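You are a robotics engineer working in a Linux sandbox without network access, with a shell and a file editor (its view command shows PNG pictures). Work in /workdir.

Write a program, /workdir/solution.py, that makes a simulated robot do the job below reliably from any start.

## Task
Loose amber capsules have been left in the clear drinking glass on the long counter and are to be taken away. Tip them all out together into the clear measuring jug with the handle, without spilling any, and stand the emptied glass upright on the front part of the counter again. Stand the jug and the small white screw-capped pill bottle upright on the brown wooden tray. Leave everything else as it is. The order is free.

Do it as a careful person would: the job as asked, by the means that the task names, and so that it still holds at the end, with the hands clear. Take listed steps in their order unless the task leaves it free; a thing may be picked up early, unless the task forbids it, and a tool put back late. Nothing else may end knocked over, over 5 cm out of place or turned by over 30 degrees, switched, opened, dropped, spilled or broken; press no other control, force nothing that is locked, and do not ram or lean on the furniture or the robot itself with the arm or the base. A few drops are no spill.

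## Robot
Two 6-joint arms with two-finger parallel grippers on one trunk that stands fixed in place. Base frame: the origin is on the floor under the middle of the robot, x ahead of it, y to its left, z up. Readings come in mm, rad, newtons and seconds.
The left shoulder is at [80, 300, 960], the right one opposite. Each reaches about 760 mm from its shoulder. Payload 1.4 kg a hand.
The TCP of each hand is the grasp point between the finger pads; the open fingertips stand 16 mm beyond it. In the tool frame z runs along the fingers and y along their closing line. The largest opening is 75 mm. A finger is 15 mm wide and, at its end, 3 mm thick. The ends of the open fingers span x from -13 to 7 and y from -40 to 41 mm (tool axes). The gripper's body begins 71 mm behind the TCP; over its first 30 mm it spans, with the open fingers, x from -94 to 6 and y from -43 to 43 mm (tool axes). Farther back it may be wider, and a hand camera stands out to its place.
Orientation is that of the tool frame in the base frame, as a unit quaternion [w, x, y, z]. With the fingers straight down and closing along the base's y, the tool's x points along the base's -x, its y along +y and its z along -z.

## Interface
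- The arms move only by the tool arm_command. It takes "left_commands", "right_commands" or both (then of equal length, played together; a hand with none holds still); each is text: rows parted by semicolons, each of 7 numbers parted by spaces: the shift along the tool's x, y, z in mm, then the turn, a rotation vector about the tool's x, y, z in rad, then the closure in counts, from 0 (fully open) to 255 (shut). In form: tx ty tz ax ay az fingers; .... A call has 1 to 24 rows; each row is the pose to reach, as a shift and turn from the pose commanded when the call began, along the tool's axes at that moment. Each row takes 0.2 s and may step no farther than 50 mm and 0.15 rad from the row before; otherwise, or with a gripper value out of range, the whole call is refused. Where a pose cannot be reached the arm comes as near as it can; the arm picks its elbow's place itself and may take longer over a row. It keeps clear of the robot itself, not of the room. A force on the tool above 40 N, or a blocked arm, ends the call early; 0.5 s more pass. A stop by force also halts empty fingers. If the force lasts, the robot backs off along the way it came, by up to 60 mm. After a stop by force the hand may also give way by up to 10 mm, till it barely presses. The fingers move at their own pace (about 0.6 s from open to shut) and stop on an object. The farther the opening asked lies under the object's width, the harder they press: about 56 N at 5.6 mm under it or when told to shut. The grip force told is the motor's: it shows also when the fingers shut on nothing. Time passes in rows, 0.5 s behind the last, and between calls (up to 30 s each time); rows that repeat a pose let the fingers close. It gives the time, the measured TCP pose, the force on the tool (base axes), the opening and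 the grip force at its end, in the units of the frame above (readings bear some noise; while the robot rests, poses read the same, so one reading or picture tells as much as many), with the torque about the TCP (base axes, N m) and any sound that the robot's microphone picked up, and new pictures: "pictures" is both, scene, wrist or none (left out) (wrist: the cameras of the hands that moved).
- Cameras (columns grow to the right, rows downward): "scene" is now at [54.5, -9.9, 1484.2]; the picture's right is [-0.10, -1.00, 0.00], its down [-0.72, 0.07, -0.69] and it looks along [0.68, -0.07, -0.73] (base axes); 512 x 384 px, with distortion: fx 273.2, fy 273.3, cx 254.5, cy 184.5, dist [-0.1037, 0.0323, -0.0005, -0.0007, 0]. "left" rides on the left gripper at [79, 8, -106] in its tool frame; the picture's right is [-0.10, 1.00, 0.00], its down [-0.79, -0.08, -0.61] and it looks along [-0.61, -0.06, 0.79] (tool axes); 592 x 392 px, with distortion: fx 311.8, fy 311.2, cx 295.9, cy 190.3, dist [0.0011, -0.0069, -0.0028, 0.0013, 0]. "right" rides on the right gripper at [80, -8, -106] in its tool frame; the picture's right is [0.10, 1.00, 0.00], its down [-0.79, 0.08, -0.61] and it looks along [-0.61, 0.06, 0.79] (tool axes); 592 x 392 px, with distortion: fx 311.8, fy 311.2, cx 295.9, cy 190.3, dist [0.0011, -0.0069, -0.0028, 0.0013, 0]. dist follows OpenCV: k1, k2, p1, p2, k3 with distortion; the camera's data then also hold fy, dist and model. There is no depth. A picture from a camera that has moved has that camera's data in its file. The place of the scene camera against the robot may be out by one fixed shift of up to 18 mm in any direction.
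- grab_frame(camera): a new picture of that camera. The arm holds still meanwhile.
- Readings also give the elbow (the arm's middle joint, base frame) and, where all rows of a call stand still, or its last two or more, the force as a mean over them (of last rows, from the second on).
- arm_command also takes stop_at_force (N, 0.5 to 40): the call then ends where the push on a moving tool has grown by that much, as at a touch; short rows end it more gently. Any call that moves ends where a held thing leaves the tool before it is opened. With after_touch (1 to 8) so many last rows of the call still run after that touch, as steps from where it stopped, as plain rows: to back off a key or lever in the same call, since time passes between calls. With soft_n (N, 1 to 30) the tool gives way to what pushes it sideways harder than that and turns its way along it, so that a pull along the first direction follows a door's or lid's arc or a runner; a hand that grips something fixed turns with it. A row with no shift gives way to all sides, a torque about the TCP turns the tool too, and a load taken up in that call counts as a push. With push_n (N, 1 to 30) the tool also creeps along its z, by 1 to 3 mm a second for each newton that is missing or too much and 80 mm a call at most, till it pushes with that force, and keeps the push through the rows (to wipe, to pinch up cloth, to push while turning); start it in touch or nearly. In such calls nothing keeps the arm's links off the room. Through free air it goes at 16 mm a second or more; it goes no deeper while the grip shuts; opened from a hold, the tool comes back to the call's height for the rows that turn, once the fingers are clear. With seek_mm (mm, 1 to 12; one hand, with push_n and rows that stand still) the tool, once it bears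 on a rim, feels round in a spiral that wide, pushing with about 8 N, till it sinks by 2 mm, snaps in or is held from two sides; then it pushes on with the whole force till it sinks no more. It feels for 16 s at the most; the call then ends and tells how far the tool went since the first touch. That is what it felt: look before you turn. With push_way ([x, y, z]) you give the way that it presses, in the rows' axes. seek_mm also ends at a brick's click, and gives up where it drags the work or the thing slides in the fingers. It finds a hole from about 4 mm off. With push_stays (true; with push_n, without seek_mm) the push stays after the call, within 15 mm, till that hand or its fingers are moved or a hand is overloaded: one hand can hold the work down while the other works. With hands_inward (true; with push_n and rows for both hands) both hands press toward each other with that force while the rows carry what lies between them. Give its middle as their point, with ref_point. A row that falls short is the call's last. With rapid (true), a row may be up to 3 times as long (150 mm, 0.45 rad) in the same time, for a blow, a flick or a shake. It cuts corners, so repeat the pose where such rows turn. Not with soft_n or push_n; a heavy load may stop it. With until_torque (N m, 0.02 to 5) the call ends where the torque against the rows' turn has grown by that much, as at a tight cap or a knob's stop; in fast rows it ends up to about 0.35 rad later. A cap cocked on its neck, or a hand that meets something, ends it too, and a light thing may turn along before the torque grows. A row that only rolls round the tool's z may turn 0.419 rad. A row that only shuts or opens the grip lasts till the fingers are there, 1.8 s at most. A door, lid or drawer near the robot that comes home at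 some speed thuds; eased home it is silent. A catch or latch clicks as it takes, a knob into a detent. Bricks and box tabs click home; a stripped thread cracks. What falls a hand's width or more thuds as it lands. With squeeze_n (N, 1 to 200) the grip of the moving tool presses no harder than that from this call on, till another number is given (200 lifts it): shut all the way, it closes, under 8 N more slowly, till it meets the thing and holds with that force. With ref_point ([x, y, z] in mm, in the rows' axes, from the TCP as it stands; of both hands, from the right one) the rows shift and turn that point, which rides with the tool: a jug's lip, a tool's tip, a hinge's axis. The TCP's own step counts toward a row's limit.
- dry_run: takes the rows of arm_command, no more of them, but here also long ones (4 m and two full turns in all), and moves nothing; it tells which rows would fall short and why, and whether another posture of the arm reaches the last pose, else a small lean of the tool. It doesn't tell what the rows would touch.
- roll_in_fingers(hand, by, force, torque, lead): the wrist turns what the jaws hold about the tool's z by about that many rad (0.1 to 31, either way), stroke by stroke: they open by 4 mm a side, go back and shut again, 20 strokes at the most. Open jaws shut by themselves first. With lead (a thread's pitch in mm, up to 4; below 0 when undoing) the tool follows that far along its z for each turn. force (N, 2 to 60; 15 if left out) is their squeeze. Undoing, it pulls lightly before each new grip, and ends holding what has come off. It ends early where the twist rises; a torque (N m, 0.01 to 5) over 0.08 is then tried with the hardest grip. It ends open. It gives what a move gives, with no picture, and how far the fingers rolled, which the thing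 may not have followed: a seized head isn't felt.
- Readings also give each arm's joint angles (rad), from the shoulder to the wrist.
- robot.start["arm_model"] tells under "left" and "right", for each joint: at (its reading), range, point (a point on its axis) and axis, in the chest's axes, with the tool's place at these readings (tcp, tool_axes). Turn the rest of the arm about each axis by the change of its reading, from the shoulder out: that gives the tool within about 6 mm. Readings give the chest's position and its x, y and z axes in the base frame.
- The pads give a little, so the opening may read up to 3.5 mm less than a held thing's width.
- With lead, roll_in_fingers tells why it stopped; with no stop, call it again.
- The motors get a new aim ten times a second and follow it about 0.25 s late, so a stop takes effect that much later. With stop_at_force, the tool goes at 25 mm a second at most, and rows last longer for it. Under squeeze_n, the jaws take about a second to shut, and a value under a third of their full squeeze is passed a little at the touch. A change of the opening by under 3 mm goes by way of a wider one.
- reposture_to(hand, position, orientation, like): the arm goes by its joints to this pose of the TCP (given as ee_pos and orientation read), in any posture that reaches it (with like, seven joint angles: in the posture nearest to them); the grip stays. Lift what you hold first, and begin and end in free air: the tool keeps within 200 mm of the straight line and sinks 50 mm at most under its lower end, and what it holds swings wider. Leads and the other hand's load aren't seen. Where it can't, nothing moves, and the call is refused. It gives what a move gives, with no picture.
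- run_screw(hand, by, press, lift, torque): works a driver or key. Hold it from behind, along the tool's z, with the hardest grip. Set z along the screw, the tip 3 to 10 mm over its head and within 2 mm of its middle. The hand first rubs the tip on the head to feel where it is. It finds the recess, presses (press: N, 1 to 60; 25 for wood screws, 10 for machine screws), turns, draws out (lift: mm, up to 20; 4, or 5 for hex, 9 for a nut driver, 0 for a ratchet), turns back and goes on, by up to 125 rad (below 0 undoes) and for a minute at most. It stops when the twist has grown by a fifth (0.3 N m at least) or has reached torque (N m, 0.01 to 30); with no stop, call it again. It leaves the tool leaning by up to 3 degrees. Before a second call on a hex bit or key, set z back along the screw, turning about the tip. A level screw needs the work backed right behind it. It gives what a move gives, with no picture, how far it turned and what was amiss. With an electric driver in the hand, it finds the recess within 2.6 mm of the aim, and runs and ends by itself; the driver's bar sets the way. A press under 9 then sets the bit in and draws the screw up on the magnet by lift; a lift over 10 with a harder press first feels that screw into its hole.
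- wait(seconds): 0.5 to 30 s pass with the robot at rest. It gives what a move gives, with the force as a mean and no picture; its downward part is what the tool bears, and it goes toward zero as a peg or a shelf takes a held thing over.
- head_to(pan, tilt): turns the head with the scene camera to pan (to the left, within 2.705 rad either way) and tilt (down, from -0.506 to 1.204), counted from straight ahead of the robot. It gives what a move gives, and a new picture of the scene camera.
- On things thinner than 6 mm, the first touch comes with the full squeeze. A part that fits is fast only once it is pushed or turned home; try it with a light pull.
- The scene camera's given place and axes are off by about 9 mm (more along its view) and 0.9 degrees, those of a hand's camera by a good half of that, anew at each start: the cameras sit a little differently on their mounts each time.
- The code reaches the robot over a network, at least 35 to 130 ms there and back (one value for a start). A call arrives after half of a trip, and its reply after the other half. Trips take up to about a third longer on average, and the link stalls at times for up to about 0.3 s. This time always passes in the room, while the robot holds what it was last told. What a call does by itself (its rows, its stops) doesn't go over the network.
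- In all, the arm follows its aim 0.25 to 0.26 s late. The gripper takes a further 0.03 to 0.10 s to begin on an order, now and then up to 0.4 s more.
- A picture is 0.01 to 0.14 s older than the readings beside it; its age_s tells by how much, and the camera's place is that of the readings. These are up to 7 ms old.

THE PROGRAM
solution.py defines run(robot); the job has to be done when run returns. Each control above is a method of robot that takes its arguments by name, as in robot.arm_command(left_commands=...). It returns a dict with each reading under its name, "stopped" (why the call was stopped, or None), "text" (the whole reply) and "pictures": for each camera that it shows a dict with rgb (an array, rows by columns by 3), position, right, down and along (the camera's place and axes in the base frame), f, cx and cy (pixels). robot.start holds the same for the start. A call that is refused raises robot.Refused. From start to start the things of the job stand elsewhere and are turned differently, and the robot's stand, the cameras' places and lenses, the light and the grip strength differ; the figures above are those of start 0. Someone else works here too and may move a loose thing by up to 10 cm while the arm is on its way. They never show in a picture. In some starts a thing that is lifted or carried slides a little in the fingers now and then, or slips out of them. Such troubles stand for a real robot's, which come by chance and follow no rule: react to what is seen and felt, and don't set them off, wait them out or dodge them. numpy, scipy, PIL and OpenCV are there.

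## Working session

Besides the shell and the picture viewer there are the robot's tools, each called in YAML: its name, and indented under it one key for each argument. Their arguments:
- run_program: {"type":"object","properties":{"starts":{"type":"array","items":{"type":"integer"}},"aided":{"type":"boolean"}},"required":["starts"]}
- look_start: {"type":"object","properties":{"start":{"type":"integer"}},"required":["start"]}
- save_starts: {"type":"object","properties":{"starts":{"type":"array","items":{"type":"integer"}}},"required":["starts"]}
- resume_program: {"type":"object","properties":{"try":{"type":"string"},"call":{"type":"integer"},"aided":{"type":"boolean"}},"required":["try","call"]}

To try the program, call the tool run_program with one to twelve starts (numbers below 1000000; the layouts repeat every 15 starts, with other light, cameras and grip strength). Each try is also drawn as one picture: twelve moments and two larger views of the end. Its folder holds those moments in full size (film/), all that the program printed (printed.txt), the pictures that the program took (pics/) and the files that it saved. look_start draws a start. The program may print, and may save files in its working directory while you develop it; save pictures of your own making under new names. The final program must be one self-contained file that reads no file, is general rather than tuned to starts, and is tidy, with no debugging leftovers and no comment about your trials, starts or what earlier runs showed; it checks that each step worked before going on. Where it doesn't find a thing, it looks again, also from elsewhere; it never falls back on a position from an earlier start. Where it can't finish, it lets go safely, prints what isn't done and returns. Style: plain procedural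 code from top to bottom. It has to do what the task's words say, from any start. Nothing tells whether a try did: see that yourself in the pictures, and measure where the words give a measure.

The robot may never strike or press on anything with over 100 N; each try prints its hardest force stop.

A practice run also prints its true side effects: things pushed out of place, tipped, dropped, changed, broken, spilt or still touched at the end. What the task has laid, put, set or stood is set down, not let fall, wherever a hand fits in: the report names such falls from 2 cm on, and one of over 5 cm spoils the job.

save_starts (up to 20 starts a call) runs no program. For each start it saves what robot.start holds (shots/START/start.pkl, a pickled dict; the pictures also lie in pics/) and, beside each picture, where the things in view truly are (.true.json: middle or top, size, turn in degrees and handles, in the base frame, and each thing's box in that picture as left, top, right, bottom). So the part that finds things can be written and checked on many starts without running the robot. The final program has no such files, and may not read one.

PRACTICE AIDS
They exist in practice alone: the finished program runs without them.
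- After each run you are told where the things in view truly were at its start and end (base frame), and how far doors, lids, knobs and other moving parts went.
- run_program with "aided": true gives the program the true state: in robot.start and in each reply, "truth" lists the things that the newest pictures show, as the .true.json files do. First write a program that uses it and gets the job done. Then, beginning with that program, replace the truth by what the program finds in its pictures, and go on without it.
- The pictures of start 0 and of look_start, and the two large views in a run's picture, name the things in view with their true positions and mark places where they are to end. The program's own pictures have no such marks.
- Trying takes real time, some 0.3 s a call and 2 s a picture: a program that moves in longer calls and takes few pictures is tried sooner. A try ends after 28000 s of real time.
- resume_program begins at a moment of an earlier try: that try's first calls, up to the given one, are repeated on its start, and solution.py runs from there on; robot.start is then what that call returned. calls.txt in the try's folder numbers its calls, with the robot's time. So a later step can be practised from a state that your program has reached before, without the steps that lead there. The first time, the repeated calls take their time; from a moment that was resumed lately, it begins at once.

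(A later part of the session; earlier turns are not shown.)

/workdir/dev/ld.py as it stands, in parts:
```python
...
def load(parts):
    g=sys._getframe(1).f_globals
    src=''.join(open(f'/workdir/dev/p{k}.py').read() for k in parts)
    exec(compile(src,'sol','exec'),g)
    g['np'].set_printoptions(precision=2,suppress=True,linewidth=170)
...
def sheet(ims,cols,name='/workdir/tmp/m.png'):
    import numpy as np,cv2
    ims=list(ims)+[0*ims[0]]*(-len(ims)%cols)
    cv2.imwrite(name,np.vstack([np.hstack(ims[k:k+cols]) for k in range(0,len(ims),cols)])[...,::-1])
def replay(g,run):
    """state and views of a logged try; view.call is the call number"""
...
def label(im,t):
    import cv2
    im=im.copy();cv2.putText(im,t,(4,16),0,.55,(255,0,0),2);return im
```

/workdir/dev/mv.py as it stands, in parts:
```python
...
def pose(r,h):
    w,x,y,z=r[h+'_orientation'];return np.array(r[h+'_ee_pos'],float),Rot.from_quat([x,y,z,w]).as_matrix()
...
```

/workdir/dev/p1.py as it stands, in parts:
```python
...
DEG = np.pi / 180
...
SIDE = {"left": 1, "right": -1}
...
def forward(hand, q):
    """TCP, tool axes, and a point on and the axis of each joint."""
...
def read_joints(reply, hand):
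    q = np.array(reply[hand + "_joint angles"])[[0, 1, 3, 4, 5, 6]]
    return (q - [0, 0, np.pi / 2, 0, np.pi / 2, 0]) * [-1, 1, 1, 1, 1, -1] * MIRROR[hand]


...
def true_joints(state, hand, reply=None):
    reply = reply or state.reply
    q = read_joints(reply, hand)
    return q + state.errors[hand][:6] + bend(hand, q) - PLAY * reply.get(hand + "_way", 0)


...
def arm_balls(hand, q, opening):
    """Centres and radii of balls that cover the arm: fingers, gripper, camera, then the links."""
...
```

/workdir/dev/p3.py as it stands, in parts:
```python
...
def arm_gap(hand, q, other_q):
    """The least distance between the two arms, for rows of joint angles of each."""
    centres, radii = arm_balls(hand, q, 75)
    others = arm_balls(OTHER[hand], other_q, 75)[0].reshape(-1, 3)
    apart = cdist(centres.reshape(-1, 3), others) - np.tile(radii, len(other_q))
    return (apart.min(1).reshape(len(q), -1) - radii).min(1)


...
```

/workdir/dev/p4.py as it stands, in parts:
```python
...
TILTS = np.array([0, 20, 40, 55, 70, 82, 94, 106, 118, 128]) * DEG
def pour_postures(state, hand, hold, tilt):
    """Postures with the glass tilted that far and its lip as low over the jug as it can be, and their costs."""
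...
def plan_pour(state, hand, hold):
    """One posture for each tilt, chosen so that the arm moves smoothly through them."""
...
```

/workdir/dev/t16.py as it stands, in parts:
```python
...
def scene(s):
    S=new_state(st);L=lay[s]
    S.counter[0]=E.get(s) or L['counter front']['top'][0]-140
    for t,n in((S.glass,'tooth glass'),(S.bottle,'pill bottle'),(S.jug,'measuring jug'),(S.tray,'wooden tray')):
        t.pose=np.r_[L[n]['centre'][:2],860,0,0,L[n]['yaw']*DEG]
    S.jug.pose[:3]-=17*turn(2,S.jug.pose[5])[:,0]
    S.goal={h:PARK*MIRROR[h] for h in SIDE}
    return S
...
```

```bash
cd /workdir; for s in 3 5 7; do echo == $s; head -40 runs/007_start$s/notes.txt | cut -c1-200; done; python3 - <<'E'
import pickle
for s in (3,4,5,7):
    st,log,T=pickle.load(open(f'runs/007_start{s}/log.pkl','rb'))
    n=0
    for k,(name,kw,r) in enumerate(log):
        if 'out of reach' in r.get('text',''):
            n+=1
            if n<3: print(s,k+1,name,{a:(b[:150] if isinstance(b,str) else b) for a,b in kw.items()},'\n',r['text'][:900],'\n')
E
```

```text
== 3
#30 counter [459.4   0.  856.7   0.    0.   -0. ] [[-1.2 -0.3 -0.  -2.1 -1.   0.5] [-1.  -0.1  0.1  1.7 -1.  -2.7]]
#30      other [-0. -0.  0.] 0.72 8.51
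#30    tray [ 0. -0. -0.] 0.72 8.51
#30 found tray [ 580.6 -268.1  856.7] 91.32
#30      other [ 0. -0.  0.] 0.25 9.43
#30    jug [-0.  0.  0.] 0.25 9.43
#30 handle 192.00 0.16 0.08
#30 found jug [549.3  23.4 855.4] 192.00
#30      other [-0. -0.  0.] 0.41 5.45
#30    bottle [ 0.  0. -0.] 0.41 5.45
#30 found bottle [628.9 423.8 855.4] 0.00
#30      other [-0.1 -0.1  0.2] 0.44 10.42
#30    glass [ 0.1  0.2 -0.4] 0.44 10.42
#30 found glass [595.6 190.1 853.5] 0.00
#30 pick glass left -11.60 [-11.6  27.5  18.9 -15.4   0.    0. ] -2.90
#33    bottle [-2.8 -3.1  3.4] 0.48 1.00
#33    glass [-2.6 -2.3  2.4] 0.49 1.00
#36      other [-2.6  1.4 -0.1] 0.19 0.53
#36    jug [-1.1  0.8  1. ] 0.16 0.56
#36    bottle [-1.  -1.2 -1.4] 0.45 1.00
#36    glass [-1.   3.6  0. ] 0.46 2.00
#36   final [592.  191.3 855.9] [-3.6  1.2  2.4]
#37   miss [-1.3 -0.5 -0.9]
#38   miss [-2.1 -0.5 -0.9]
#39   width 66.90 56.10
#40   width 66.90 56.40
#42 TROUBLE a move fell short
#43 TROUBLE a move fell short
#44 TROUBLE a move fell short
#45 TROUBLE a move fell short
#46 TROUBLE a move fell short
#47 TROUBLE a move fell short
#48 TROUBLE a move fell short
#49 TROUBLE a move fell short
#50 TROUBLE a move fell short
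#51 TROUBLE a move fell short
#52 TROUBLE a move fell short
#53 TROUBLE a move fell short
== 5
#30 counter [423.5   0.  859.8   0.    0.   -0. ] [[-1.3 -0.6  0.2 -5.5 -0.  -0. ] [-0.3 -0.5 -0.1 -1.6 -2.3  4.5]]
#30      other [ 0. -0. -0.] 0.77 5.82
#30    tray [-0. -0.  0.] 0.77 5.82
#30 found tray [ 476.2 -311.9  859.9] 83.14
#30      other [-0. -0.  0.] 0.27 8.34
#30    jug [ 0.3  0.1 -0.8] 0.27 8.34
#30 handle 354.00 0.09 0.07
#32      other [-0.   0.1  0.3] 0.30 2.90
#32    jug [1.1 0.7 0.3] 0.30 2.90
#32 handle 354.00 0.19 0.07
#32 found jug [554.4  39.7 856.9] 354.00
#32      other [-0.3 -0.3  0.5] 0.48 1.28
#32    bottle [-1.5 -1.5  0.4] 0.48 1.28
#34      other [-0.4 -0.   3.1] 0.41 2.23
#34    bottle [ 5.1  4.5 -3.7] 0.45 2.24
#34 found bottle [569.4 397.5 853. ] 0.00
#34      other [ 4.7 -0.3  1.9] 0.47 3.40
#34    glass [ 1.7  0.3 -4.9] 0.45 3.35
#34 found glass [561.9 196.3 854.1] 0.00
#34 pick glass left -11.67 [-11.7  22.1  22.9  -9.   -0.   -0. ] -3.28
#38    tray [-0.3  0.2 -1.3] 0.75 0.73
#38    jug [-4.7 -0.8  1.6] 0.31 0.85
#38    glass [ 1.1  4.6 -3.3] 0.50 1.00
#41    tray [ 0.2 -0.3 -0.9] 0.68 0.73
#41    jug [ 3.  -0.1  0.4] 0.26 1.51
#41    glass [-2.6 -4.7  2.7] 0.43 2.00
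#41   final [560.3 196.2 853.5] [-1.5 -0.2 -0.6]
#43   miss [1.6 0.3 1. ]
#44   miss [ 1.2 -0.7  2.6]
#45   width 68.70 50.00
#46   width 68.70 49.80
#47 TROUBLE a move fell short
#48 TROUBLE a move fell short
#49 TROUBLE a move fell short
#50 TROUBLE a move fell short
#51 TROUBLE a move fell short
#52 TROUBLE a move fell short
#53 TROUBLE a move fell short
#54 TROUBLE a move fell short
#55 TROUBLE a move fell short
== 7
#30 counter [361.2   0.  858.9   0.    0.   -0. ] [[-0.6 -0.3  0.4 -2.5 -1.7 -4.2] [-1.2 -0.2  0.2  0.8  0.  -1.5]]
#30      other [-0.1  0.   0.2] 0.75 5.59
#30    tray [ 0. -0. -0.] 0.75 5.58
#30 found tray [ 463.3 -313.9  858.8] 104.43
#30      other [ 0. -0.  0.] 0.27 8.58
#30    jug [-0. -0.  0.] 0.27 8.58
#30 handle 171.00 0.17 0.09
#30 found jug [521.   -2.8 858.4] 171.00
#30      other [0.2 0.2 1.6] 0.46 5.96
#30    bottle [ 0.   0.  -0.1] 0.47 5.96
#30 found bottle [440.1 398.3 854.8] 0.00
#30      other [ 0.  -0.   0.9] 0.42 7.74
#30    glass [ 0.   0.  -0.1] 0.43 7.69
#30 found glass [488.9 128.4 855.5] 0.00
#30 pick glass left -21.81 [-21.8  11.7  41.  -21.7   0.    0. ] -2.75
#33    jug [-1.4  1.2  1. ] 0.32 0.54
#33    bottle [1.2 4.7 2. ] 0.38 0.77
#33    glass [ 0.6  3.2 -2.5] 0.45 1.00
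#36    jug [ 0.3  1.4 -1. ] 0.24 1.31
#36    bottle [-0.6 -4.2  1.5] 0.44 0.80
#36    glass [-0.6 -1.4  2.8] 0.43 2.00
#36   final [488.8 130.1 855.9] [-0.   1.7  0.3]
#38   miss [-0.4 -0.3  0.6]
#39   miss [-0.9 -1.1 -0.8]
#40   width 68.50 52.80
#41   width 68.50 53.00
#42 TROUBLE a move fell short
#43 TROUBLE a move fell short
#44 TROUBLE a move fell short
#45 TROUBLE a move fell short
#46 TROUBLE a move fell short
#47 TROUBLE a move fell short
#48 TROUBLE a move fell short
#49 TROUBLE a move fell short
#50 TROUBLE a move fell short
#51 TROUBLE a move fell short
#52 TROUBLE a move fell short
#53 TROUBLE a move fell short
3 42 arm_command {'left_commands': '-0.0157 -6.6103 -4.0220 -0.0054 -0.0004 -0.0029 255;3.2776 -23.6623 -10.7085 -0.0209 0.0073 -0.0065 255;6.3863 -40.8285 -17.5448 -0.0369 0.0141 -0.009'} 
 time_s: 102.6
left_ee_pos: [521.6, 126.7, 1055.6]
left_orientation: [0.451, 0.042, 0.891, -0.002]
left_wrist_force: [-1.2, 3.1, -5.9]
left_moment: [0.01, -0.01, -0.1]
left_opening: 66.9
left_grasp_force: 56.3
left_joint angles: [0.447, 0.241, 0.0, 1.496, 0.508, 1.885, 0.199]
left_elbow: [137.7, 265.6, 1214.2]
left hand out of reach, approached as far as the arm can: row 2 (row 2: the arm would meet the other arm; short by 20.0 mm and 0.017 rad)
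right_ee_pos: [535.9, 58.6, 1166.6]
right_orientation: [-0.538, 0.797, -0.223, 0.16]
right_wrist_force: [-3.1, -2.6, -1.1]
right_moment: [0.07, -0.03, 0.13]
right_opening: 75.0
right_grasp_force: 0.0
right_joint angles: [0.614, 0.393, 0.0, 1.208, 0.377, 1.206, -1.74]
right_elbow: [158.6, -231.2, 1203.8]
left joints allow a turn about the tool's z of: [0.0, -1.745]
chest position: [0.1, 0.2, 960.0]
chest axes: [[1.0, 0.0, 0.0], [0.0, 1.0, 0.0], [0. 

3 43 arm_command {'left_commands': '-3.1299 0.5967 -1.6030 -0.0021 0.0091 0.0027 255;-14.9323 1.0741 -10.2225 -0.0024 0.0103 0.0031 255;-26.1875 1.5611 -18.5384 -0.0024 0.0103 0.0031 255'} 
 time_s: 105.0
left_ee_pos: [515.3, 120.9, 1093.5]
left_orientation: [0.438, 0.026, 0.898, 0.026]
left_wrist_force: [-4.2, 6.3, -8.3]
left_moment: [-0.16, 0.21, -0.05]
left_opening: 66.1
left_grasp_force: 52.0
left_joint angles: [0.487, 0.304, 0.0, 1.237, 0.759, 1.969, 0.246]
left_elbow: [146.0, 255.0, 1208.8]
left hand out of reach, approached as far as the arm can: row 6 (row 6: the arm would meet the other arm; short by 14.0 mm and 0.017 rad)
right_ee_pos: [542.9, 56.1, 1182.0]
right_orientation: [-0.555, 0.783, -0.217, 0.177]
right_wrist_force: [-1.0, -3.0, -0.4]
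right_moment: [0.18, -0.01, 0.17]
right_opening: 75.1
right_grasp_force: 0.0
right_joint angles: [0.604, 0.393, 0.0, 1.197, 0.332, 1.206, -1.74]
right_elbow: [159.8, -232.3, 1203.4]
left joints allow a turn about the tool's z of: [0.0, -1.745]
chest position: [0.1, 0.2, 960.0]
chest axes: [[1.0, 0.0, 0.0], [0.0, 1.0, 0.0], [0 

4 243 arm_command {'left_commands': '-6.0287 -0.0046 -4.9491 0.0000 -0.0000 -0.0000 255;-21.0703 -0.0099 -17.4536 0.0000 -0.0001 -0.0000 255;-36.1227 -0.0132 -30.0175 0.0000 -0.0001 -0.00'} 
 time_s: 442.4
left_ee_pos: [556.1, 143.1, 1037.5]
left_orientation: [0.393, 0.11, 0.911, -0.051]
left_wrist_force: [-7.5, 2.6, -6.3]
left_moment: [0.0, 0.02, 0.02]
left_opening: 69.5
left_grasp_force: 56.6
left_joint angles: [0.318, 0.41, 0.0, 1.272, 0.644, 1.62, 0.054]
left_elbow: [178.1, 261.6, 1203.1]
left hand out of reach, approached as far as the arm can: row 12 (row 12: the arm would meet the other arm; short by 10.0 mm and 0.017 rad)
right_ee_pos: [476.0, 102.5, 1154.3]
right_orientation: [-0.582, 0.791, -0.156, 0.107]
right_wrist_force: [2.7, 0.7, 0.9]
right_moment: [0.01, -0.06, 0.09]
right_opening: 75.2
right_grasp_force: 0.1
right_joint angles: [0.709, 0.29, 0.0, 1.457, 0.164, 1.108, -1.714]
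right_elbow: [135.5, -241.5, 1211.1]
left joints allow a turn about the tool's z of: [0.0, -1.92]
chest position: [0.2, 0.1, 959.8]
chest axes: [[1.0, 0.0, -0.0001], [0.0, 1.0, 0.0], [0.0 

4 244 arm_command {'left_commands': '-1.4046 -3.9281 4.3448 0.0048 0.0047 0.0044 255;-10.8254 -11.3633 8.2550 0.0164 -0.0093 0.0117 255;-19.6227 -18.3335 11.8900 0.0279 -0.0222 0.0194 255'} 
 time_s: 443.7
left_ee_pos: [556.1, 143.1, 1037.6]
left_orientation: [0.394, 0.11, 0.911, -0.051]
left_wrist_force: [-5.6, 1.5, -4.9]
left_moment: [0.01, -0.01, 0.01]
left_opening: 69.6
left_grasp_force: 57.3
left_joint angles: [0.318, 0.41, 0.0, 1.272, 0.644, 1.62, 0.056]
left_elbow: [178.1, 261.6, 1203.1]
left hand out of reach, approached as far as the arm can: row 1 (row 1: the arm would meet the other arm; short by 6.0 mm and 0.0 rad)
right_ee_pos: [475.9, 102.5, 1154.3]
right_orientation: [-0.582, 0.791, -0.156, 0.107]
right_wrist_force: [3.2, 1.6, 0.5]
right_moment: [0.01, -0.05, 0.04]
right_opening: 75.2
right_grasp_force: 0.1
right_joint angles: [0.709, 0.29, 0.0, 1.457, 0.164, 1.108, -1.714]
right_elbow: [130.9, -237.9, 1211.1]
left joints allow a turn about the tool's z of: [0.0, -1.92]
chest position: [0.1, 0.1, 959.8]
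chest axes: [[1.0, 0.0, 0.0], [0.0, 1.0, 0.0], [0.0, 0.0,  

5 47 arm_command {'left_commands': '-5.9280 0.0775 -5.1463 -0.0000 -0.0000 -0.0000 255;-20.6441 0.2709 -18.0316 -0.0000 -0.0001 -0.0000 255;-35.2475 0.4631 -30.8411 -0.0000 -0.0001 -0.00'} 
 time_s: 114.1
left_ee_pos: [512.4, 43.1, 1020.7]
left_orientation: [0.384, 0.156, 0.909, -0.047]
left_wrist_force: [-7.9, 7.0, -7.2]
left_moment: [-0.02, -0.02, -0.1]
left_opening: 68.7
left_grasp_force: 49.8
left_joint angles: [0.565, 0.442, 0.0, 1.279, 0.648, 1.765, 0.148]
left_elbow: [172.3, 227.3, 1199.0]
left hand out of reach, approached as far as the arm can: row 13 (row 13: the arm would meet the other arm; short by 7.0 mm and 0.0 rad)
right_ee_pos: [382.7, -7.6, 1111.9]
right_orientation: [0.048, 0.896, -0.167, 0.409]
right_wrist_force: [-1.0, -3.1, -2.3]
right_moment: [-0.03, -0.08, 0.01]
right_opening: 74.9
right_grasp_force: 0.1
right_joint angles: [1.093, 0.407, 0.0, 1.168, 1.37, 2.402, -1.766]
right_elbow: [117.0, -190.2, 1201.3]
left joints allow a turn about the tool's z of: [0.0, -1.92]
chest position: [0.1, 0.1, 960.1]
chest axes: [[1.0, 0.0, -0.0001], [0.0, 1.0, 0.0],  

5 48 arm_command {'left_commands': '-1.7173 -4.9967 1.3676 -0.0020 0.0009 -0.0004 255;-11.9865 -16.1543 -1.6835 0.0064 -0.0196 0.0036 255;-22.1196 -27.1814 -4.6987 0.0147 -0.0398 0.0076 '} 
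 time_s: 115.3
left_ee_pos: [512.7, 43.2, 1021.2]
left_orientation: [0.384, 0.156, 0.909, -0.047]
left_wrist_force: [-4.9, 3.5, -5.2]
left_moment: [0.03, 0.01, -0.09]
left_opening: 68.7
left_grasp_force: 50.1
left_joint angles: [0.565, 0.442, 0.0, 1.278, 0.648, 1.765, 0.147]
left_elbow: [172.3, 227.3, 1199.0]
left hand out of reach, approached as far as the arm can: row 1 (row 1: the arm would meet the other arm; short by 5.0 mm and 0.0 rad)
right_ee_pos: [382.7, -7.5, 1111.9]
right_orientation: [0.048, 0.896, -0.167, 0.409]
right_wrist_force: [-0.8, -3.5, -2.2]
right_moment: [-0.04, -0.05, -0.06]
right_opening: 74.9
right_grasp_force: 0.2
right_joint angles: [1.093, 0.407, 0.0, 1.168, 1.37, 2.402, -1.766]
right_elbow: [117.0, -190.2, 1201.3]
left joints allow a turn about the tool's z of: [0.0, -1.92]
chest position: [-0.0, 0.1, 960.1]
chest axes: [[1.0, 0.0, 0.0], [0.0, 1.0, 0.0], [0.0, 

7 42 arm_command {'left_commands': '-6.0801 0.4925 -3.8078 -0.0000 -0.0000 -0.0000 255;-21.3472 1.7331 -13.5581 -0.0000 -0.0001 -0.0000 255;-36.7972 2.9898 -23.4785 -0.0000 -0.0001 -0.00'} 
 time_s: 100.4
left_ee_pos: [529.0, 97.0, 1042.6]
left_orientation: [0.451, 0.186, 0.872, -0.047]
left_wrist_force: [-3.8, 4.0, -4.5]
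left_moment: [0.02, -0.01, -0.03]
left_opening: 68.5
left_grasp_force: 53.1
left_joint angles: [0.445, 0.274, 0.0, 1.515, 0.414, 1.676, -0.03]
left_elbow: [142.8, 262.2, 1214.2]
left hand out of reach, approached as far as the arm can: row 12 (row 12: the arm would meet the other arm; short by 14.0 mm and 0.0 rad)
right_ee_pos: [444.2, 4.9, 1118.3]
right_orientation: [-0.283, 0.814, -0.486, 0.144]
right_wrist_force: [-0.7, -0.6, -0.3]
right_moment: [-0.04, -0.03, 0.0]
right_opening: 75.1
right_grasp_force: 0.1
right_joint angles: [0.806, 0.442, 0.0, 0.901, 1.168, 1.717, -1.307]
right_elbow: [149.7, -199.3, 1199.3]
left joints allow a turn about the tool's z of: [0.0, -2.094]
chest position: [0.1, -0.0, 960.0]
chest axes: [[1.0, 0.0, 0.0], [0.0, 1.0, 0.0], [ 

7 43 arm_command {'left_commands': '-4.5313 -2.7570 3.7809 0.0005 -0.0096 -0.0016 255;-16.9326 -6.7802 6.0300 0.0011 -0.0370 -0.0054 255;-28.8456 -11.1433 8.1855 0.0046 -0.0623 -0.0061 2'} 
 time_s: 101.8
left_ee_pos: [529.7, 96.6, 1042.7]
left_orientation: [0.451, 0.186, 0.872, -0.047]
left_wrist_force: [-4.9, 3.3, -4.5]
left_moment: [0.04, -0.02, -0.04]
left_opening: 68.5
left_grasp_force: 53.3
left_joint angles: [0.445, 0.279, 0.0, 1.508, 0.417, 1.676, -0.03]
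left_elbow: [144.3, 259.6, 1211.5]
left hand out of reach, approached as far as the arm can: row 1 (row 1: the arm would meet the other arm; short by 6.0 mm and 0.0 rad)
right_ee_pos: [444.2, 4.9, 1118.3]
right_orientation: [-0.283, 0.814, -0.486, 0.144]
right_wrist_force: [-0.7, -0.6, -0.7]
right_moment: [-0.09, 0.02, 0.01]
right_opening: 75.1
right_grasp_force: 0.0
right_joint angles: [0.806, 0.442, 0.0, 0.901, 1.168, 1.717, -1.307]
right_elbow: [149.7, -199.3, 1199.3]
left joints allow a turn about the tool's z of: [0.0, -2.094]
chest position: [0.1, -0.0, 960.0]
chest axes: [[1.0, 0.0, 0.0], [0.0, 1.0, 0.0], [0.0 
```

View /workdir/runs/007_start5/film.png

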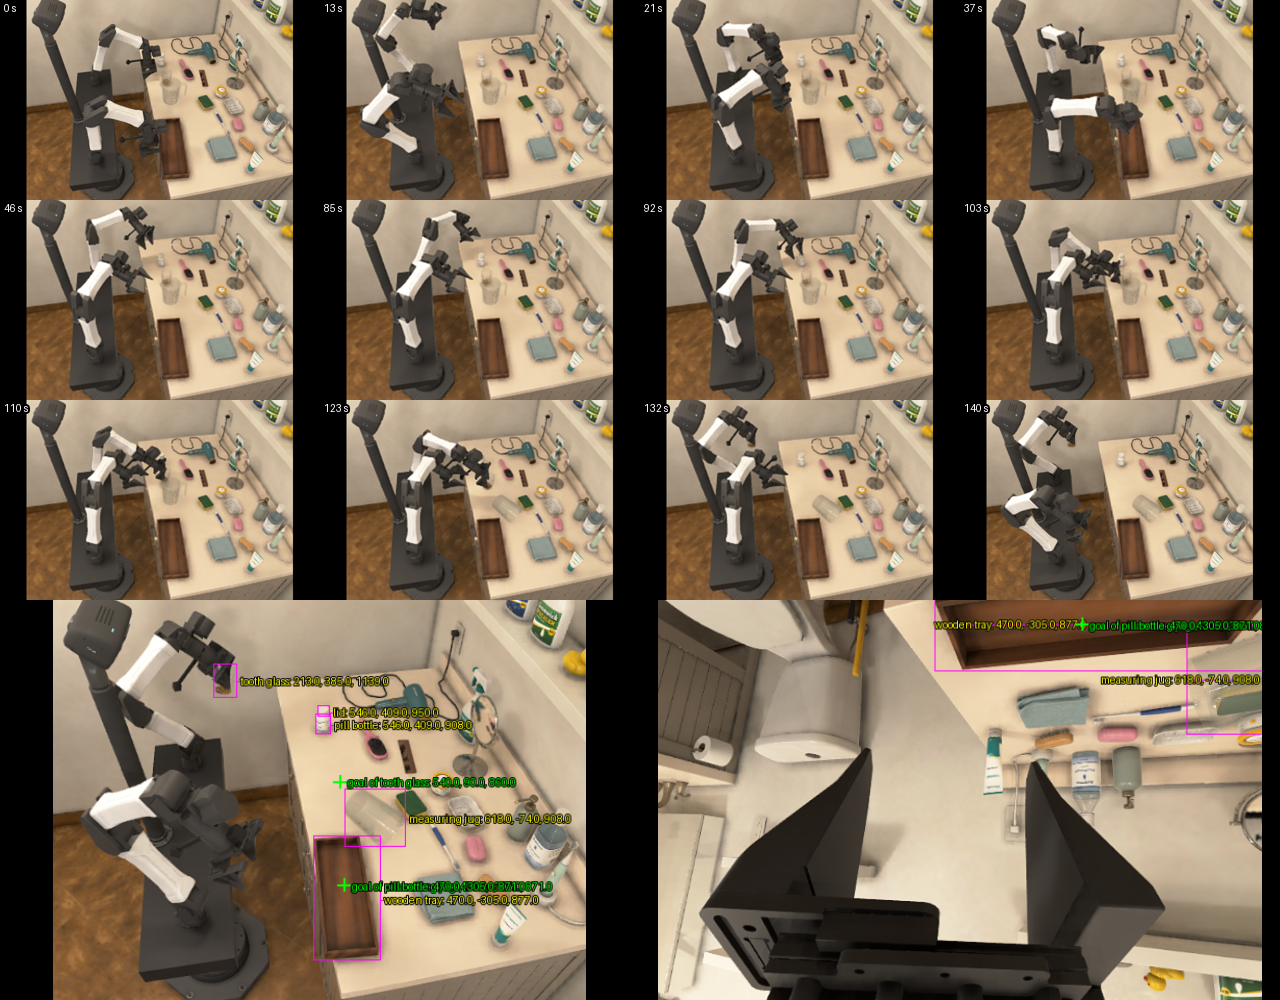

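```bash
cd /workdir/dev; cut -c1-170 ../runs/007_start4/notes.txt; cat > t23.py <<'E'
from ld import *
load('1234')
for s in (3,4,5,7):
    S,V,log=replay(globals(),f'007_start{s}')
    for k,(n,kw,r) in enumerate(log):
        if 'out of reach' in r.get('text',''):
            ql,qr=[read_joints(r,h) for h in SIDE];tl,tr=[true_joints(S,h,r) for h in SIDE]
            cl,rad=arm_balls('left',ql,r['left_opening']);cr,_=arm_balls('right',qr,75);D=cdist(cl,cr)-rad[:,None]-rad;i,j=np.unravel_index(D.argmin(),D.shape)
            print(s,k+1,'read gap %.0f true gap %.0f'%(D.min(),arm_gap('left',tl[None],tr[None])[0]),i,j,forward('left',tl)[0],forward('right',tr)[0], r['text'].split('row ')[2].split('\n')[0][:70])
E
python3 t23.py
```

```text
#30 counter [421.6   0.  858.6   0.    0.   -0. ] [[-0.3 -0.7  0.2 -4.  -1.7  2.3] [-0.9 -0.4  0.  -2.2  1.2  0.2]]
#30      other [ 0. -0.  0.] 0.74 7.50
#30    tray [-0.  0. -0.] 0.74 7.50
#30 found tray [ 573.9 -295.9  858.6] 90.83
#30      other [-0.  0.  0.] 0.26 10.11
#30    jug [ 0.1  0.  -0. ] 0.26 10.11
#30 handle 189.00 0.20 0.06
#30 found jug [577.5  26.7 856.1] 189.00
#30      other [-0. -0.  0.] 0.47 6.45
#30    bottle [ 0.1  0.  -0.2] 0.47 6.45
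#30 found bottle [461.9 370.3 857.5] 0.00
#30      other [-0. -0.  0.] 0.38 10.27
#30    glass [ 0.  0. -0.] 0.38 10.27
#30 found glass [600.8 166.6 857.6] 0.00
#30 pick glass left -13.86 [-13.9  30.2   9.6  -3.8  -0.    0. ] -3.54
#33    glass [-0.7  0.4 -1.2] 0.46 1.00
#36      other [-4.5  2.2  0.6] 0.18 0.83
#36    jug [ 2.3 -1.5  3.1] 0.15 0.81
#36    glass [-0.2  0.2 -0.4] 0.41 2.00
#36   final [599.9 167.2 856. ] [-0.9  0.6 -1.6]
#38   miss [ 0.3 -0.1  0.5]
#39   miss [-0.2 -0.1  2.4]
#40   width 68.90 56.50
#41   width 68.90 56.20
#41 put glass left [529.4 208.6 858.6] -11.02 [-11.   15.   31.5 -10.5  -0.    0. ] -0.69
#45 hold glass [-2.  -0.5 -4.1] [0.9 5.9] [0.37 0.37 0.37] 1.02
#45      other [-4.8  1.2 -0.9] 0.19 0.65
#45    jug [-0.   0.8 -0.7] 0.18 0.63
#50   down [529.4 208.6 858.6] [ 0.6 -2.4 -2.3] [-0.80 -0.30 -0.70]
#55      other [ 6.8 -3.   0.1] 0.47 1.00
#55    glass [ 1.5  3.5 -2.1] 0.48 1.00
#57      other [ 0.8 -1.5  4.8] 0.45 2.00
#57    glass [ 0.7 -0.9 -3.1] 0.48 2.00
#57 found glass [532.2 208.8 853.4] 2.22
#57 pick glass left -10.93 [-10.9  16.2  31.3 -11.5   0.   -0. ] -3.60
#60    bottle [-1.9 -0.7  3.6] 0.33 0.82
#60    glass [0.1 8.8 0.5] 0.51 1.00
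#65    jug [-3.6 -0.5  0.5] 0.22 0.72
#65    bottle [-0.   0.1  0.2] 0.35 0.87
#65    glass [ -1.1 -11.7   1.3] 0.42 2.00
#65   final [531.3 206.  855.2] [-0.9 -2.7  1.8]
#66   miss [-0.3 -0.3  1.8]
#67   miss [-1.7 -0.   0.2]
#68   width 68.10 57.10
#69   width 68.10 56.80
#69 put glass left [529.4 208.6 858.6] -11.02 [-11.   15.   31.5 -10.5   0.   -0. ] -0.02
#73 hold glass [-1.4 -0.3  0.2] [1.  6.4] [0.37 0.36 0.34] 0.97
#73      other [-7.2  4.9 -2.2] 0.18 0.68
#73    jug [ 5.8  0.3 -0.4] 0.17 0.79
#80   down [529.4 208.6 858.6] [ 1.  -1.1 -2.3] [-0.40 0.20 -0.60]
#85      other [-0.2  0.2  0.7] 0.48 1.00
#85    glass [ 3.6  2.8 -2.8] 0.48 1.00
#87      other [-0.   0.2  0.4] 0.49 2.00
#87    glass [ 1.  -1.6 -2.7] 0.49 2.00
#87 found glass [534.9 208.7 853. ] 1.46
#87 pick glass left -10.88 [-10.9  16.8  30.7 -11.4  -0.    0. ] -3.64
#90    bottle [-0.1  1.  -0.3] 0.34 0.84
#90    glass [0.  8.9 0.1] 0.50 1.00
#95    jug [-5.  -0.4  0.9] 0.20 0.70
#95    bottle [ 0.2  0.1 -0. ] 0.33 0.84
#95    glass [ -1.2 -10.5   3. ] 0.44 2.00
#95   final [533.9 207.3 856.1] [-1.1 -1.4  3.1]
#96   miss [-2.8  0.7 -0.8]
#97   miss [-1.  -0.4  1.3]
#98   width 68.70 56.60
#99   width 68.70 56.70
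#99 put glass left [529.4 208.6 858.6] -11.02 [-11.   15.   31.5 -10.5   0.   -0. ] -0.05
#103 hold glass [-0.2  0.5 -2.4] [2.2 4.2] [0.35 0.35 0.36] 1.01
#103      other [-5.   3.1 -1.7] 0.21 0.69
#103    jug [-2.2  4.1 -3.8] 0.21 0.69
#108   down [529.4 208.6 858.6] [ 1.5 -0.2 -1.9] [0.60 -0.40 -0.70]
#112      other [-0.3  0.3  0.4] 0.51 0.94
#112    glass [-1.7  0.8 -2.2] 0.53 0.95
#114      other [ 2.6 -4.7  3. ] 0.48 1.97
#114    glass [ 3.6 -1.4 -2.7] 0.47 1.95
#114 found glass [532.8 207.9 853.6] 2.35
#114 pick glass left -11.03 [-11.   16.3  31.1 -11.4  -0.    0. ] -3.48
#117    bottle [-0.6 -1.4  0.3] 0.36 0.84
#117    glass [-1.7 -1.9  3.2] 0.50 1.00
#122    jug [ 2.7 -4.2  3.8] 0.20 0.71
#122    bottle [ 0.1 -0.8  0.4] 0.33 0.84
#122    glass [-0.7  2.6 -0.8] 0.45 2.00
#122   final [530.4 208.6 856. ] [-2.3  0.7  2.4]
#123   miss [-2.2  0.2 -2. ]
#124   miss [-2.6 -0.8 -1.1]
#125   width 67.60 56.40
#126   width 67.60 57.20
#126 put glass left [529.4 208.6 858.6] -11.02 [-11.   15.   31.5 -10.5  -0.    0. ] -0.03
#130 hold glass [ 1.3 -1.1 -2.4] [-1.7  5.3] [0.39 0.35 0.38] 1.00
#130      other [-4.   2.2 -1.2] 0.19 0.69
#130    jug [ 2.5  2.  -2. ] 0.15 0.75
#135   down [529.4 208.6 858.6] [ 2.1  0.2 -0.7] [0.50 -1.30 -0.90]
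#139      other [-0.2  0.1  0.3] 0.52 0.95
#139    glass [-1.9  1.9 -1.7] 0.52 0.95
#141      other [ 2.9 -4.2  2.9] 0.47 1.97
#141    glass [ 3.4 -2.3 -2.8] 0.47 1.96
#141 found glass [532.9 208.4 854.1] 0.09
#141 pick glass left -10.96 [-11.   16.3  31.  -11.3  -0.    0. ] -3.57
#144    bottle [-0.8  2.  -2. ] 0.35 0.84
#144    glass [-0.4 10.2 -0.6] 0.51 1.00
#150    jug [-3.8 -2.4  2.3] 0.22 0.71
#150    bottle [0.2 1.  0.6] 0.31 0.84
#150    glass [-0.6 -6.2  2.2] 0.40 2.00
#150   final [531.1 208.6 855.7] [-1.9  0.2  1.6]
#152   miss [-0.2  0.9  1. ]
#153   miss [-1.   1.1  0. ]
#154   width 68.10 56.90
#155   width 68.10 56.80
#155 put glass left [529.4 208.6 858.6] -11.02 [-11.   15.   31.5 -10.5   0.   -0. ] -0.03
#159 hold glass [ 0.4  0.3 -1.8] [3.7 4.5] [0.37 0.37 0.35] 1.02
#159      other [-5.   3.1 -0.8] 0.19 0.65
#159    jug [ 3.   2.3 -2.3] 0.16 0.68
#164   down [529.4 208.6 858.6] [ 1.3 -0.3 -2.5] [0.50 0.20 -0.80]
#168      other [-0.3  0.4 -3.7] 0.50 0.97
#168    glass [-1.6 -0.1  2.1] 0.51 0.97
#170      other [ 3.8 -1.6 -4.1] 0.47 2.00
#170    glass [ 3.6 -0.4  1.8] 0.46 1.98
#170 found glass [532.7 207.8 862.5] 1.41
#170 pick glass left -11.04 [-11.   15.2  30.2  -9.4  -0.    0. ] -3.56
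#173    bottle [ 0.3 -2.   0.3] 0.35 0.84
#173    glass [-1.9 -4.   0.7] 0.51 1.00
#178      other [-1.4  1.9  0.1] 0.20 0.78
#178    jug [-3.1 -2.1  2.6] 0.18 0.76
#178    bottle [-0.6  2.9 -0.7] 0.30 0.85
#178    glass [-1.3  4.  -4.4] 0.36 2.00
#178   final [529.5 207.8 858.8] [-3.2  0.  -3.7]
#179   miss [-0.9  0.1  0.1]
#180   miss [-1.4 -0.1 -0.5]
#181   width 68.10 56.90
#182   width 68.30 56.80
#182 put glass left [529.4 208.6 858.6] -11.02 [-11.   15.   31.5 -10.5   0.   -0. ] -0.03
#186 hold glass [ 1.8  0.3 -5.6] [0.4 4. ] [0.37 0.37 0.35] 1.03
#186      other [-5.2  2.8 -1.4] 0.19 0.65
#186    jug [ 2.9  2.1 -2.4] 0.15 0.72
#192   down [529.4 208.6 858.6] [-0.8  0.7 -4.3] [-0.10 0.10 -1.50]
#196      other [-0.1  0.2 -3. ] 0.49 0.97
#196    glass [-1.4  1.8  2. ] 0.52 0.97
#198      other [ 0.1  0.1 -0.1] 0.46 1.97
#198    glass [-0.1  0.1 -0.2] 0.46 1.97
#198 found glass [527.1 211.3 860.4] 1.37
#198 pick glass left -10.76 [-10.8  14.3  32.  -10.3  -0.   -0. ] -3.56
#201    bottle [-0.1 -4.   1.1] 0.37 0.91
#201    glass [ 0.8 -5.1 -0.9] 0.54 0.95
#206    jug [ 1.2 -7.1  0.3] 0.21 0.66
#206    bottle [-0.2  0.1 -1. ] 0.34 0.90
#206    glass [ 0.3  3.  -4.1] 0.45 1.97
#206   final [528.2 209.3 855.4] [ 1.2 -2.  -5.1]
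#208   miss [ 0.7 -0.4  2.1]
#209   miss [-0.1 -1.   1. ]
#210   width 68.70 56.90
#211   width 68.70 56.90
#211 put glass left [529.4 208.6 858.6] -11.02 [-11.   15.   31.5 -10.5   0.   -0. ] -0.03
#215 hold glass [-1.5 -0.8 -2.2] [-0.5  7. ] [0.37 0.37 0.37] 1.01
#215      other [-5.3  3.8 -2.2] 0.20 0.72
#215    jug [0.  4.8 0.9] 0.17 0.81
#222   down [529.4 208.6 858.6] [ 0.5  0.1 -2.4] [0.40 0.40 0.80]
#226      other [ 0.2 -0.1 -0.3] 0.52 0.97
#226    glass [1.8 2.  1.9] 0.53 0.97
#228      other [-0.3 -0.5 -8.5] 0.49 1.97
#228    glass [ 3.5 -0.6  2.9] 0.48 2.00
#228 found glass [535.1 210.  863.4] -0.19
#228 pick glass left -10.73 [-10.7  15.5  29.6  -9.1  -0.    0. ] -3.64
#231    bottle [-0.3  2.   1.8] 0.38 1.00
#231    glass [-3.4 -4.2  2.2] 0.55 0.97
#236    jug [-5.   2.2  2.8] 0.20 0.65
#236    bottle [ 0.2 -0.4 -0.8] 0.31 0.56
#236    glass [-0.   1.2 -5.9] 0.33 1.97
#236   final [532.  208.4 859.6] [-3.2 -1.6 -3.8]
#239   miss [0.1 1.  0.8]
#240   miss [-1.   0.6  0.5]
#241   width 68.90 56.80
#242   width 71.30 57.00
#243 TROUBLE a move fell short
#244 TROUBLE a move fell short
#245 TROUBLE a move fell short
#246 TROUBLE a move fell short
#247 TROUBLE a move fell short
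3 42 read gap -12 true gap -11 38 17 [ 520.99  112.6  1056.07] [ 542.38   46.66 1151.97] 2: the arm would meet the other arm; short by 20.0 mm and 0.017 rad)
3 43 read gap -17 true gap -6 38 17 [ 515.1   106.37 1094.12] [ 549.73   44.42 1167.3 ] 6: the arm would meet the other arm; short by 14.0 mm and 0.017 rad)
3 44 read gap -17 true gap -6 38 17 [ 514.83  105.84 1094.22] [ 549.73   44.42 1167.3 ] 1: the arm would meet the other arm; short by 10.0 mm and 0.017 rad)
3 45 read gap -17 true gap -7 38 17 [ 514.93  105.78 1094.61] [ 549.73   44.42 1167.3 ] 1: the arm would meet the other arm; short by 10.0 mm and 0.017 rad)
3 46 read gap -17 true gap -7 38 17 [ 514.93  105.78 1094.61] [ 549.73   44.42 1167.3 ] 1: the arm would meet the other arm; short by 10.0 mm and 0.017 rad)
3 47 read gap -17 true gap -7 38 17 [ 514.93  105.78 1094.61] [ 549.73   44.42 1167.3 ] 1: the arm would meet the other arm; short by 10.0 mm and 0.017 rad)
3 48 read gap -17 true gap -7 38 17 [ 514.93  105.78 1094.61] [ 549.94   44.16 1167.28] 1: the arm would meet the other arm; short by 10.0 mm and 0.017 rad)
3 49 read gap -17 true gap -6 38 17 [ 514.93  105.78 1094.61] [ 549.97   44.17 1167.76] 1: the arm would meet the other arm; short by 10.0 mm and 0.017 rad)
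3 50 read gap -17 true gap -6 38 17 [ 514.93  105.78 1094.61] [ 549.97   44.17 1167.76] 1: the arm would meet the other arm; short by 10.0 mm and 0.017 rad)
3 51 read gap -17 true gap -7 38 17 [ 515.13  105.67 1095.39] [ 549.97   44.17 1167.76] 1: the arm would meet the other arm; short by 9.0 mm and 0.017 rad)
3 52 read gap -17 true gap -7 38 17 [ 515.13  105.58 1095.39] [ 549.97   44.17 1167.76] 1: the arm would meet the other arm; short by 11.0 mm and 0.017 rad)
3 53 read gap -17 true gap -7 38 17 [ 515.13  105.58 1095.39] [ 549.97   44.17 1167.76] 1: the arm would meet the other arm; short by 10.0 mm and 0.017 rad)
4 243 read gap 2 true gap -1 18 0 [ 563.8   134.46 1045.31] [ 480.27   99.88 1157.71] 12: the arm would meet the other arm; short by 10.0 mm and 0.017 rad)
4 244 read gap 2 true gap -1 18 0 [ 563.77  134.38 1045.31] [ 480.27   99.88 1157.71] 1: the arm would meet the other arm; short by 6.0 mm and 0.0 rad)
4 245 read gap 2 true gap -1 18 0 [ 563.77  134.38 1045.31] [ 480.27   99.88 1157.71] 1: the arm would meet the other arm; short by 6.0 mm and 0.0 rad)
4 246 read gap 2 true gap -1 18 0 [ 563.77  134.38 1045.31] [ 480.27   99.88 1157.71] 1: the arm would meet the other arm; short by 6.0 mm and 0.0 rad)
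4 247 read gap 2 true gap -1 18 0 [ 563.92  134.33 1045.72] [ 480.27   99.88 1157.71] 1: the arm would meet the other arm; short by 6.0 mm and 0.0 rad)
5 47 read gap -22 true gap -28 46 38 [ 519.32   24.54 1030.54] [ 386.6   -11.71 1117.86] 13: the arm would meet the other arm; short by 7.0 mm and 0.0 rad)
5 48 read gap -22 true gap -28 46 38 [ 519.47   24.49 1030.94] [ 386.6   -11.71 1117.86] 1: the arm would meet the other arm; short by 5.0 mm and 0.0 rad)
5 49 read gap -22 true gap -28 46 38 [ 519.47   24.49 1030.94] [ 386.6   -11.71 1117.86] 1: the arm would meet the other arm; short by 5.0 mm and 0.0 rad)
5 50 read gap -22 true gap -28 46 38 [ 519.47   24.49 1030.94] [ 386.6   -11.71 1117.86] 1: the arm would meet the other arm; short by 5.0 mm and 0.0 rad)
5 51 read gap -22 true gap -28 46 38 [ 519.75   24.3  1031.74] [ 386.67  -11.56 1118.42] 1: the arm would meet the other arm; short by 5.0 mm and 0.0 rad)
5 52 read gap -22 true gap -28 46 38 [ 519.75   24.3  1031.74] [ 386.67  -11.56 1118.42] 1: the arm would meet the other arm; short by 5.0 mm and 0.0 rad)
5 53 read gap -22 true gap -28 46 38 [ 519.82   24.45 1031.76] [ 386.67  -11.56 1118.42] 1: the arm would meet the other arm; short by 6.0 mm and 0.0 rad)
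5 54 read gap -22 true gap -28 46 38 [ 519.82   24.45 1031.76] [ 386.67  -11.56 1118.42] 1: the arm would meet the other arm; short by 6.0 mm and 0.0 rad)
5 55 read gap -22 true gap -28 46 38 [ 519.82   24.45 1031.76] [ 386.75  -11.42 1118.03] 1: the arm would meet the other arm; short by 5.0 mm and 0.0 rad)
5 56 read gap -22 true gap -28 46 38 [ 519.81   24.41 1031.76] [ 386.75  -11.42 1118.03] 1: the arm would meet the other arm; short by 6.0 mm and 0.0 rad)
5 57 read gap -22 true gap -28 46 38 [ 519.81   24.41 1031.76] [ 386.78  -11.34 1118.04] 1: the arm would meet the other arm; short by 5.0 mm and 0.0 rad)
5 58 read gap -22 true gap -28 46 38 [ 519.53   23.31 1032.56] [ 386.78  -11.34 1118.04] 1: the arm would meet the other arm; short by 6.0 mm and 0.0 rad)
7 42 read gap 7 true gap 7 38 17 [ 527.51   82.81 1041.93] [ 448.25   -6.24 1111.25] 12: the arm would meet the other arm; short by 14.0 mm and 0.0 rad)
7 43 read gap 8 true gap 7 38 17 [ 528.49   82.33 1041.89] [ 448.25   -6.24 1111.25] 1: the arm would meet the other arm; short by 6.0 mm and 0.0 rad)
7 44 read gap 7 true gap 7 38 17 [ 528.49   82.33 1041.89] [ 448.64   -5.85 1111.03] 1: the arm would meet the other arm; short by 6.0 mm and 0.017 rad)
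7 45 read gap 7 true gap 7 38 17 [ 528.56   82.49 1041.89] [ 448.64   -5.85 1111.03] 1: the arm would meet the other arm; short by 7.0 mm and 0.017 rad)
7 46 read gap 7 true gap 7 38 17 [ 528.56   82.49 1041.89] [ 448.64   -5.85 1111.03] 1: the arm would meet the other arm; short by 7.0 mm and 0.017 rad)
7 47 read gap 7 true gap 6 38 17 [ 528.12   81.55 1041.89] [ 448.64   -5.85 1111.03] 1: the arm would meet the other arm; short by 6.0 mm and 0.017 rad)
7 48 read gap 7 true gap 6 38 17 [ 528.43   81.4  1042.74] [ 448.64   -5.85 1111.03] 1: the arm would meet the other arm; short by 7.0 mm and 0.017 rad)
7 49 read gap 7 true gap 6 38 17 [ 528.43   81.4  1042.74] [ 448.64   -5.85 1111.03] 1: the arm would meet the other arm; short by 7.0 mm and 0.017 rad)
7 50 read gap 7 true gap 6 38 17 [ 528.43   81.4  1042.74] [ 448.64   -5.85 1111.03] 1: the arm would meet the other arm; short by 7.0 mm and 0.017 rad)
7 51 read gap 7 true gap 6 38 17 [ 528.43   81.4  1042.74] [ 448.64   -5.85 1111.03] 1: the arm would meet the other arm; short by 6.0 mm and 0.017 rad)
7 52 read gap 7 true gap 6 38 17 [ 528.43   81.4  1042.74] [ 448.64   -5.85 1111.03] 1: the arm would meet the other arm; short by 5.0 mm and 0.017 rad)
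7 53 read gap 7 true gap 6 38 17 [ 528.58   81.32 1041.74] [ 448.64   -5.85 1111.03] 1: the arm would meet the other arm; short by 7.0 mm and 0.017 rad)
```

```bash
cd /workdir/dev; cat > t24.py <<'E'
from t16 import *
S=scene(4);S.bottle.pose[:2]=[460,560];S.tray.pose[:2]=[570,-420];S.counter[0]=450
for hold in S.glass.holds[:2]:
  print('pitch')
  for x in range(420,680,40):
    out=[]
    for y in range(-120,281,50):
        S.jug.pose=np.array([x,y,860,0,0,np.pi]);t=time.time()
        p,c=plan_pour(S,'left',hold);out.append('%5.1f'%c)
    print(x,*out,'%.2fs'%(time.time()-t))
S.jug.pose=np.array([577,27,860,0,0,189*DEG]);S.counter[0]=421
for tilt in TILTS:
    q,c=pour_postures(S,'left',S.glass.holds[0],tilt);print(tilt/DEG,len(q))
p,c=plan_pour(S,'left',S.glass.holds[0]);print(p/DEG,c)
E
timeout 500 python3 t24.py
```

```text
pitch
420   3.5   3.1   2.9   2.8   2.7   2.6   2.6   2.6   2.6 0.30s
460   3.7   3.3   3.0   2.9   2.7   2.7   2.7   2.6   2.6 0.38s
500   4.4   inf   3.3   3.1   2.9   2.8   2.8   2.7   2.7 0.46s
540   inf   inf   3.7   3.5   3.2   3.0   2.9   2.9   2.9 0.44s
580   inf   inf   inf   inf   3.6   3.4   3.2   3.1   3.1 0.42s
620   inf   inf   inf   inf   inf   3.8   3.9   3.6   3.6 0.41s
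660   inf   inf   inf   inf   inf   inf   inf   inf   inf 0.34s
pitch
420   3.7   3.3   2.9   2.7   2.7   2.7   2.6   2.6   2.6 0.34s
460   4.2   3.6   3.1   3.0   2.8   2.7   2.7   2.6   2.6 0.34s
500   inf   inf   3.7   3.2   3.0   2.8   2.8   2.7   2.7 0.47s
540   inf   inf   4.1   3.6   3.4   3.1   3.0   2.9   2.9 0.43s
580   inf   inf   inf   inf   3.8   3.6   3.4   3.2   3.2 0.32s
620   inf   inf   inf   inf   inf   4.3   4.0   3.8   3.8 0.28s
660   inf   inf   inf   inf   inf   inf   inf   inf   inf 0.21s
0.0 258
20.0 288
40.0 195
55.0 207
70.0 207
82.0 20
94.0 19
106.0 15
118.00000000000001 9
128.0 3Traceback (most recent call last):
  File "/workdir/dev/t24.py", line 14, in <module>
    p,c=plan_pour(S,'left',S.glass.holds[0]);print(p/DEG,c)
                                                   ~^~~~
TypeError: unsupported operand type(s) for /: 'NoneType' and 'float'
```

```bash
cd /workdir/dev; cat > t25.py <<'E'
from ld import *
load('1234')
S,V,log=replay(globals(),sys.argv[1])
print([(v.call,v.hand[0]) for v in V])
want=[int(a) for a in sys.argv[2].split(',')]
sheet([label(v.rgb[::-1,::-1],f'{v.call} {v.hand}') for v in V if v.call in want],2)
E
python3 t25.py 007_start4 33,35,36,44,45,55
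```

```text
[(5, 'l'), (6, 'r'), (8, 'l'), (9, 'r'), (11, 'l'), (12, 'r'), (14, 'l'), (15, 'r'), (17, 'l'), (18, 'r'), (20, 'l'), (21, 'r'), (23, 'l'), (24, 'r'), (27, 'l'), (30, 'r'), (33, 'r'), (35, 'l'), (36, 'r'), (44, 'l'), (45, 'r'), (55, 'l'), (57, 'l'), (60, 'r'), (64, 'l'), (65, 'r'), (72, 'l'), (73, 'r'), (85, 'l'), (87, 'l'), (90, 'r'), (94, 'l'), (95, 'r'), (102, 'l'), (103, 'r'), (112, 'l'), (114, 'l'), (117, 'r'), (121, 'l'), (122, 'r'), (129, 'l'), (130, 'r'), (139, 'l'), (141, 'l'), (144, 'r'), (149, 'l'), (150, 'r'), (158, 'l'), (159, 'r'), (168, 'l'), (170, 'l'), (173, 'r'), (177, 'l'), (178, 'r'), (185, 'l'), (186, 'r'), (196, 'l'), (198, 'l'), (201, 'r'), (205, 'l'), (206, 'r'), (214, 'l'), (215, 'r'), (226, 'l'), (228, 'l'), (231, 'r'), (235, 'l'), (236, 'r')]
```

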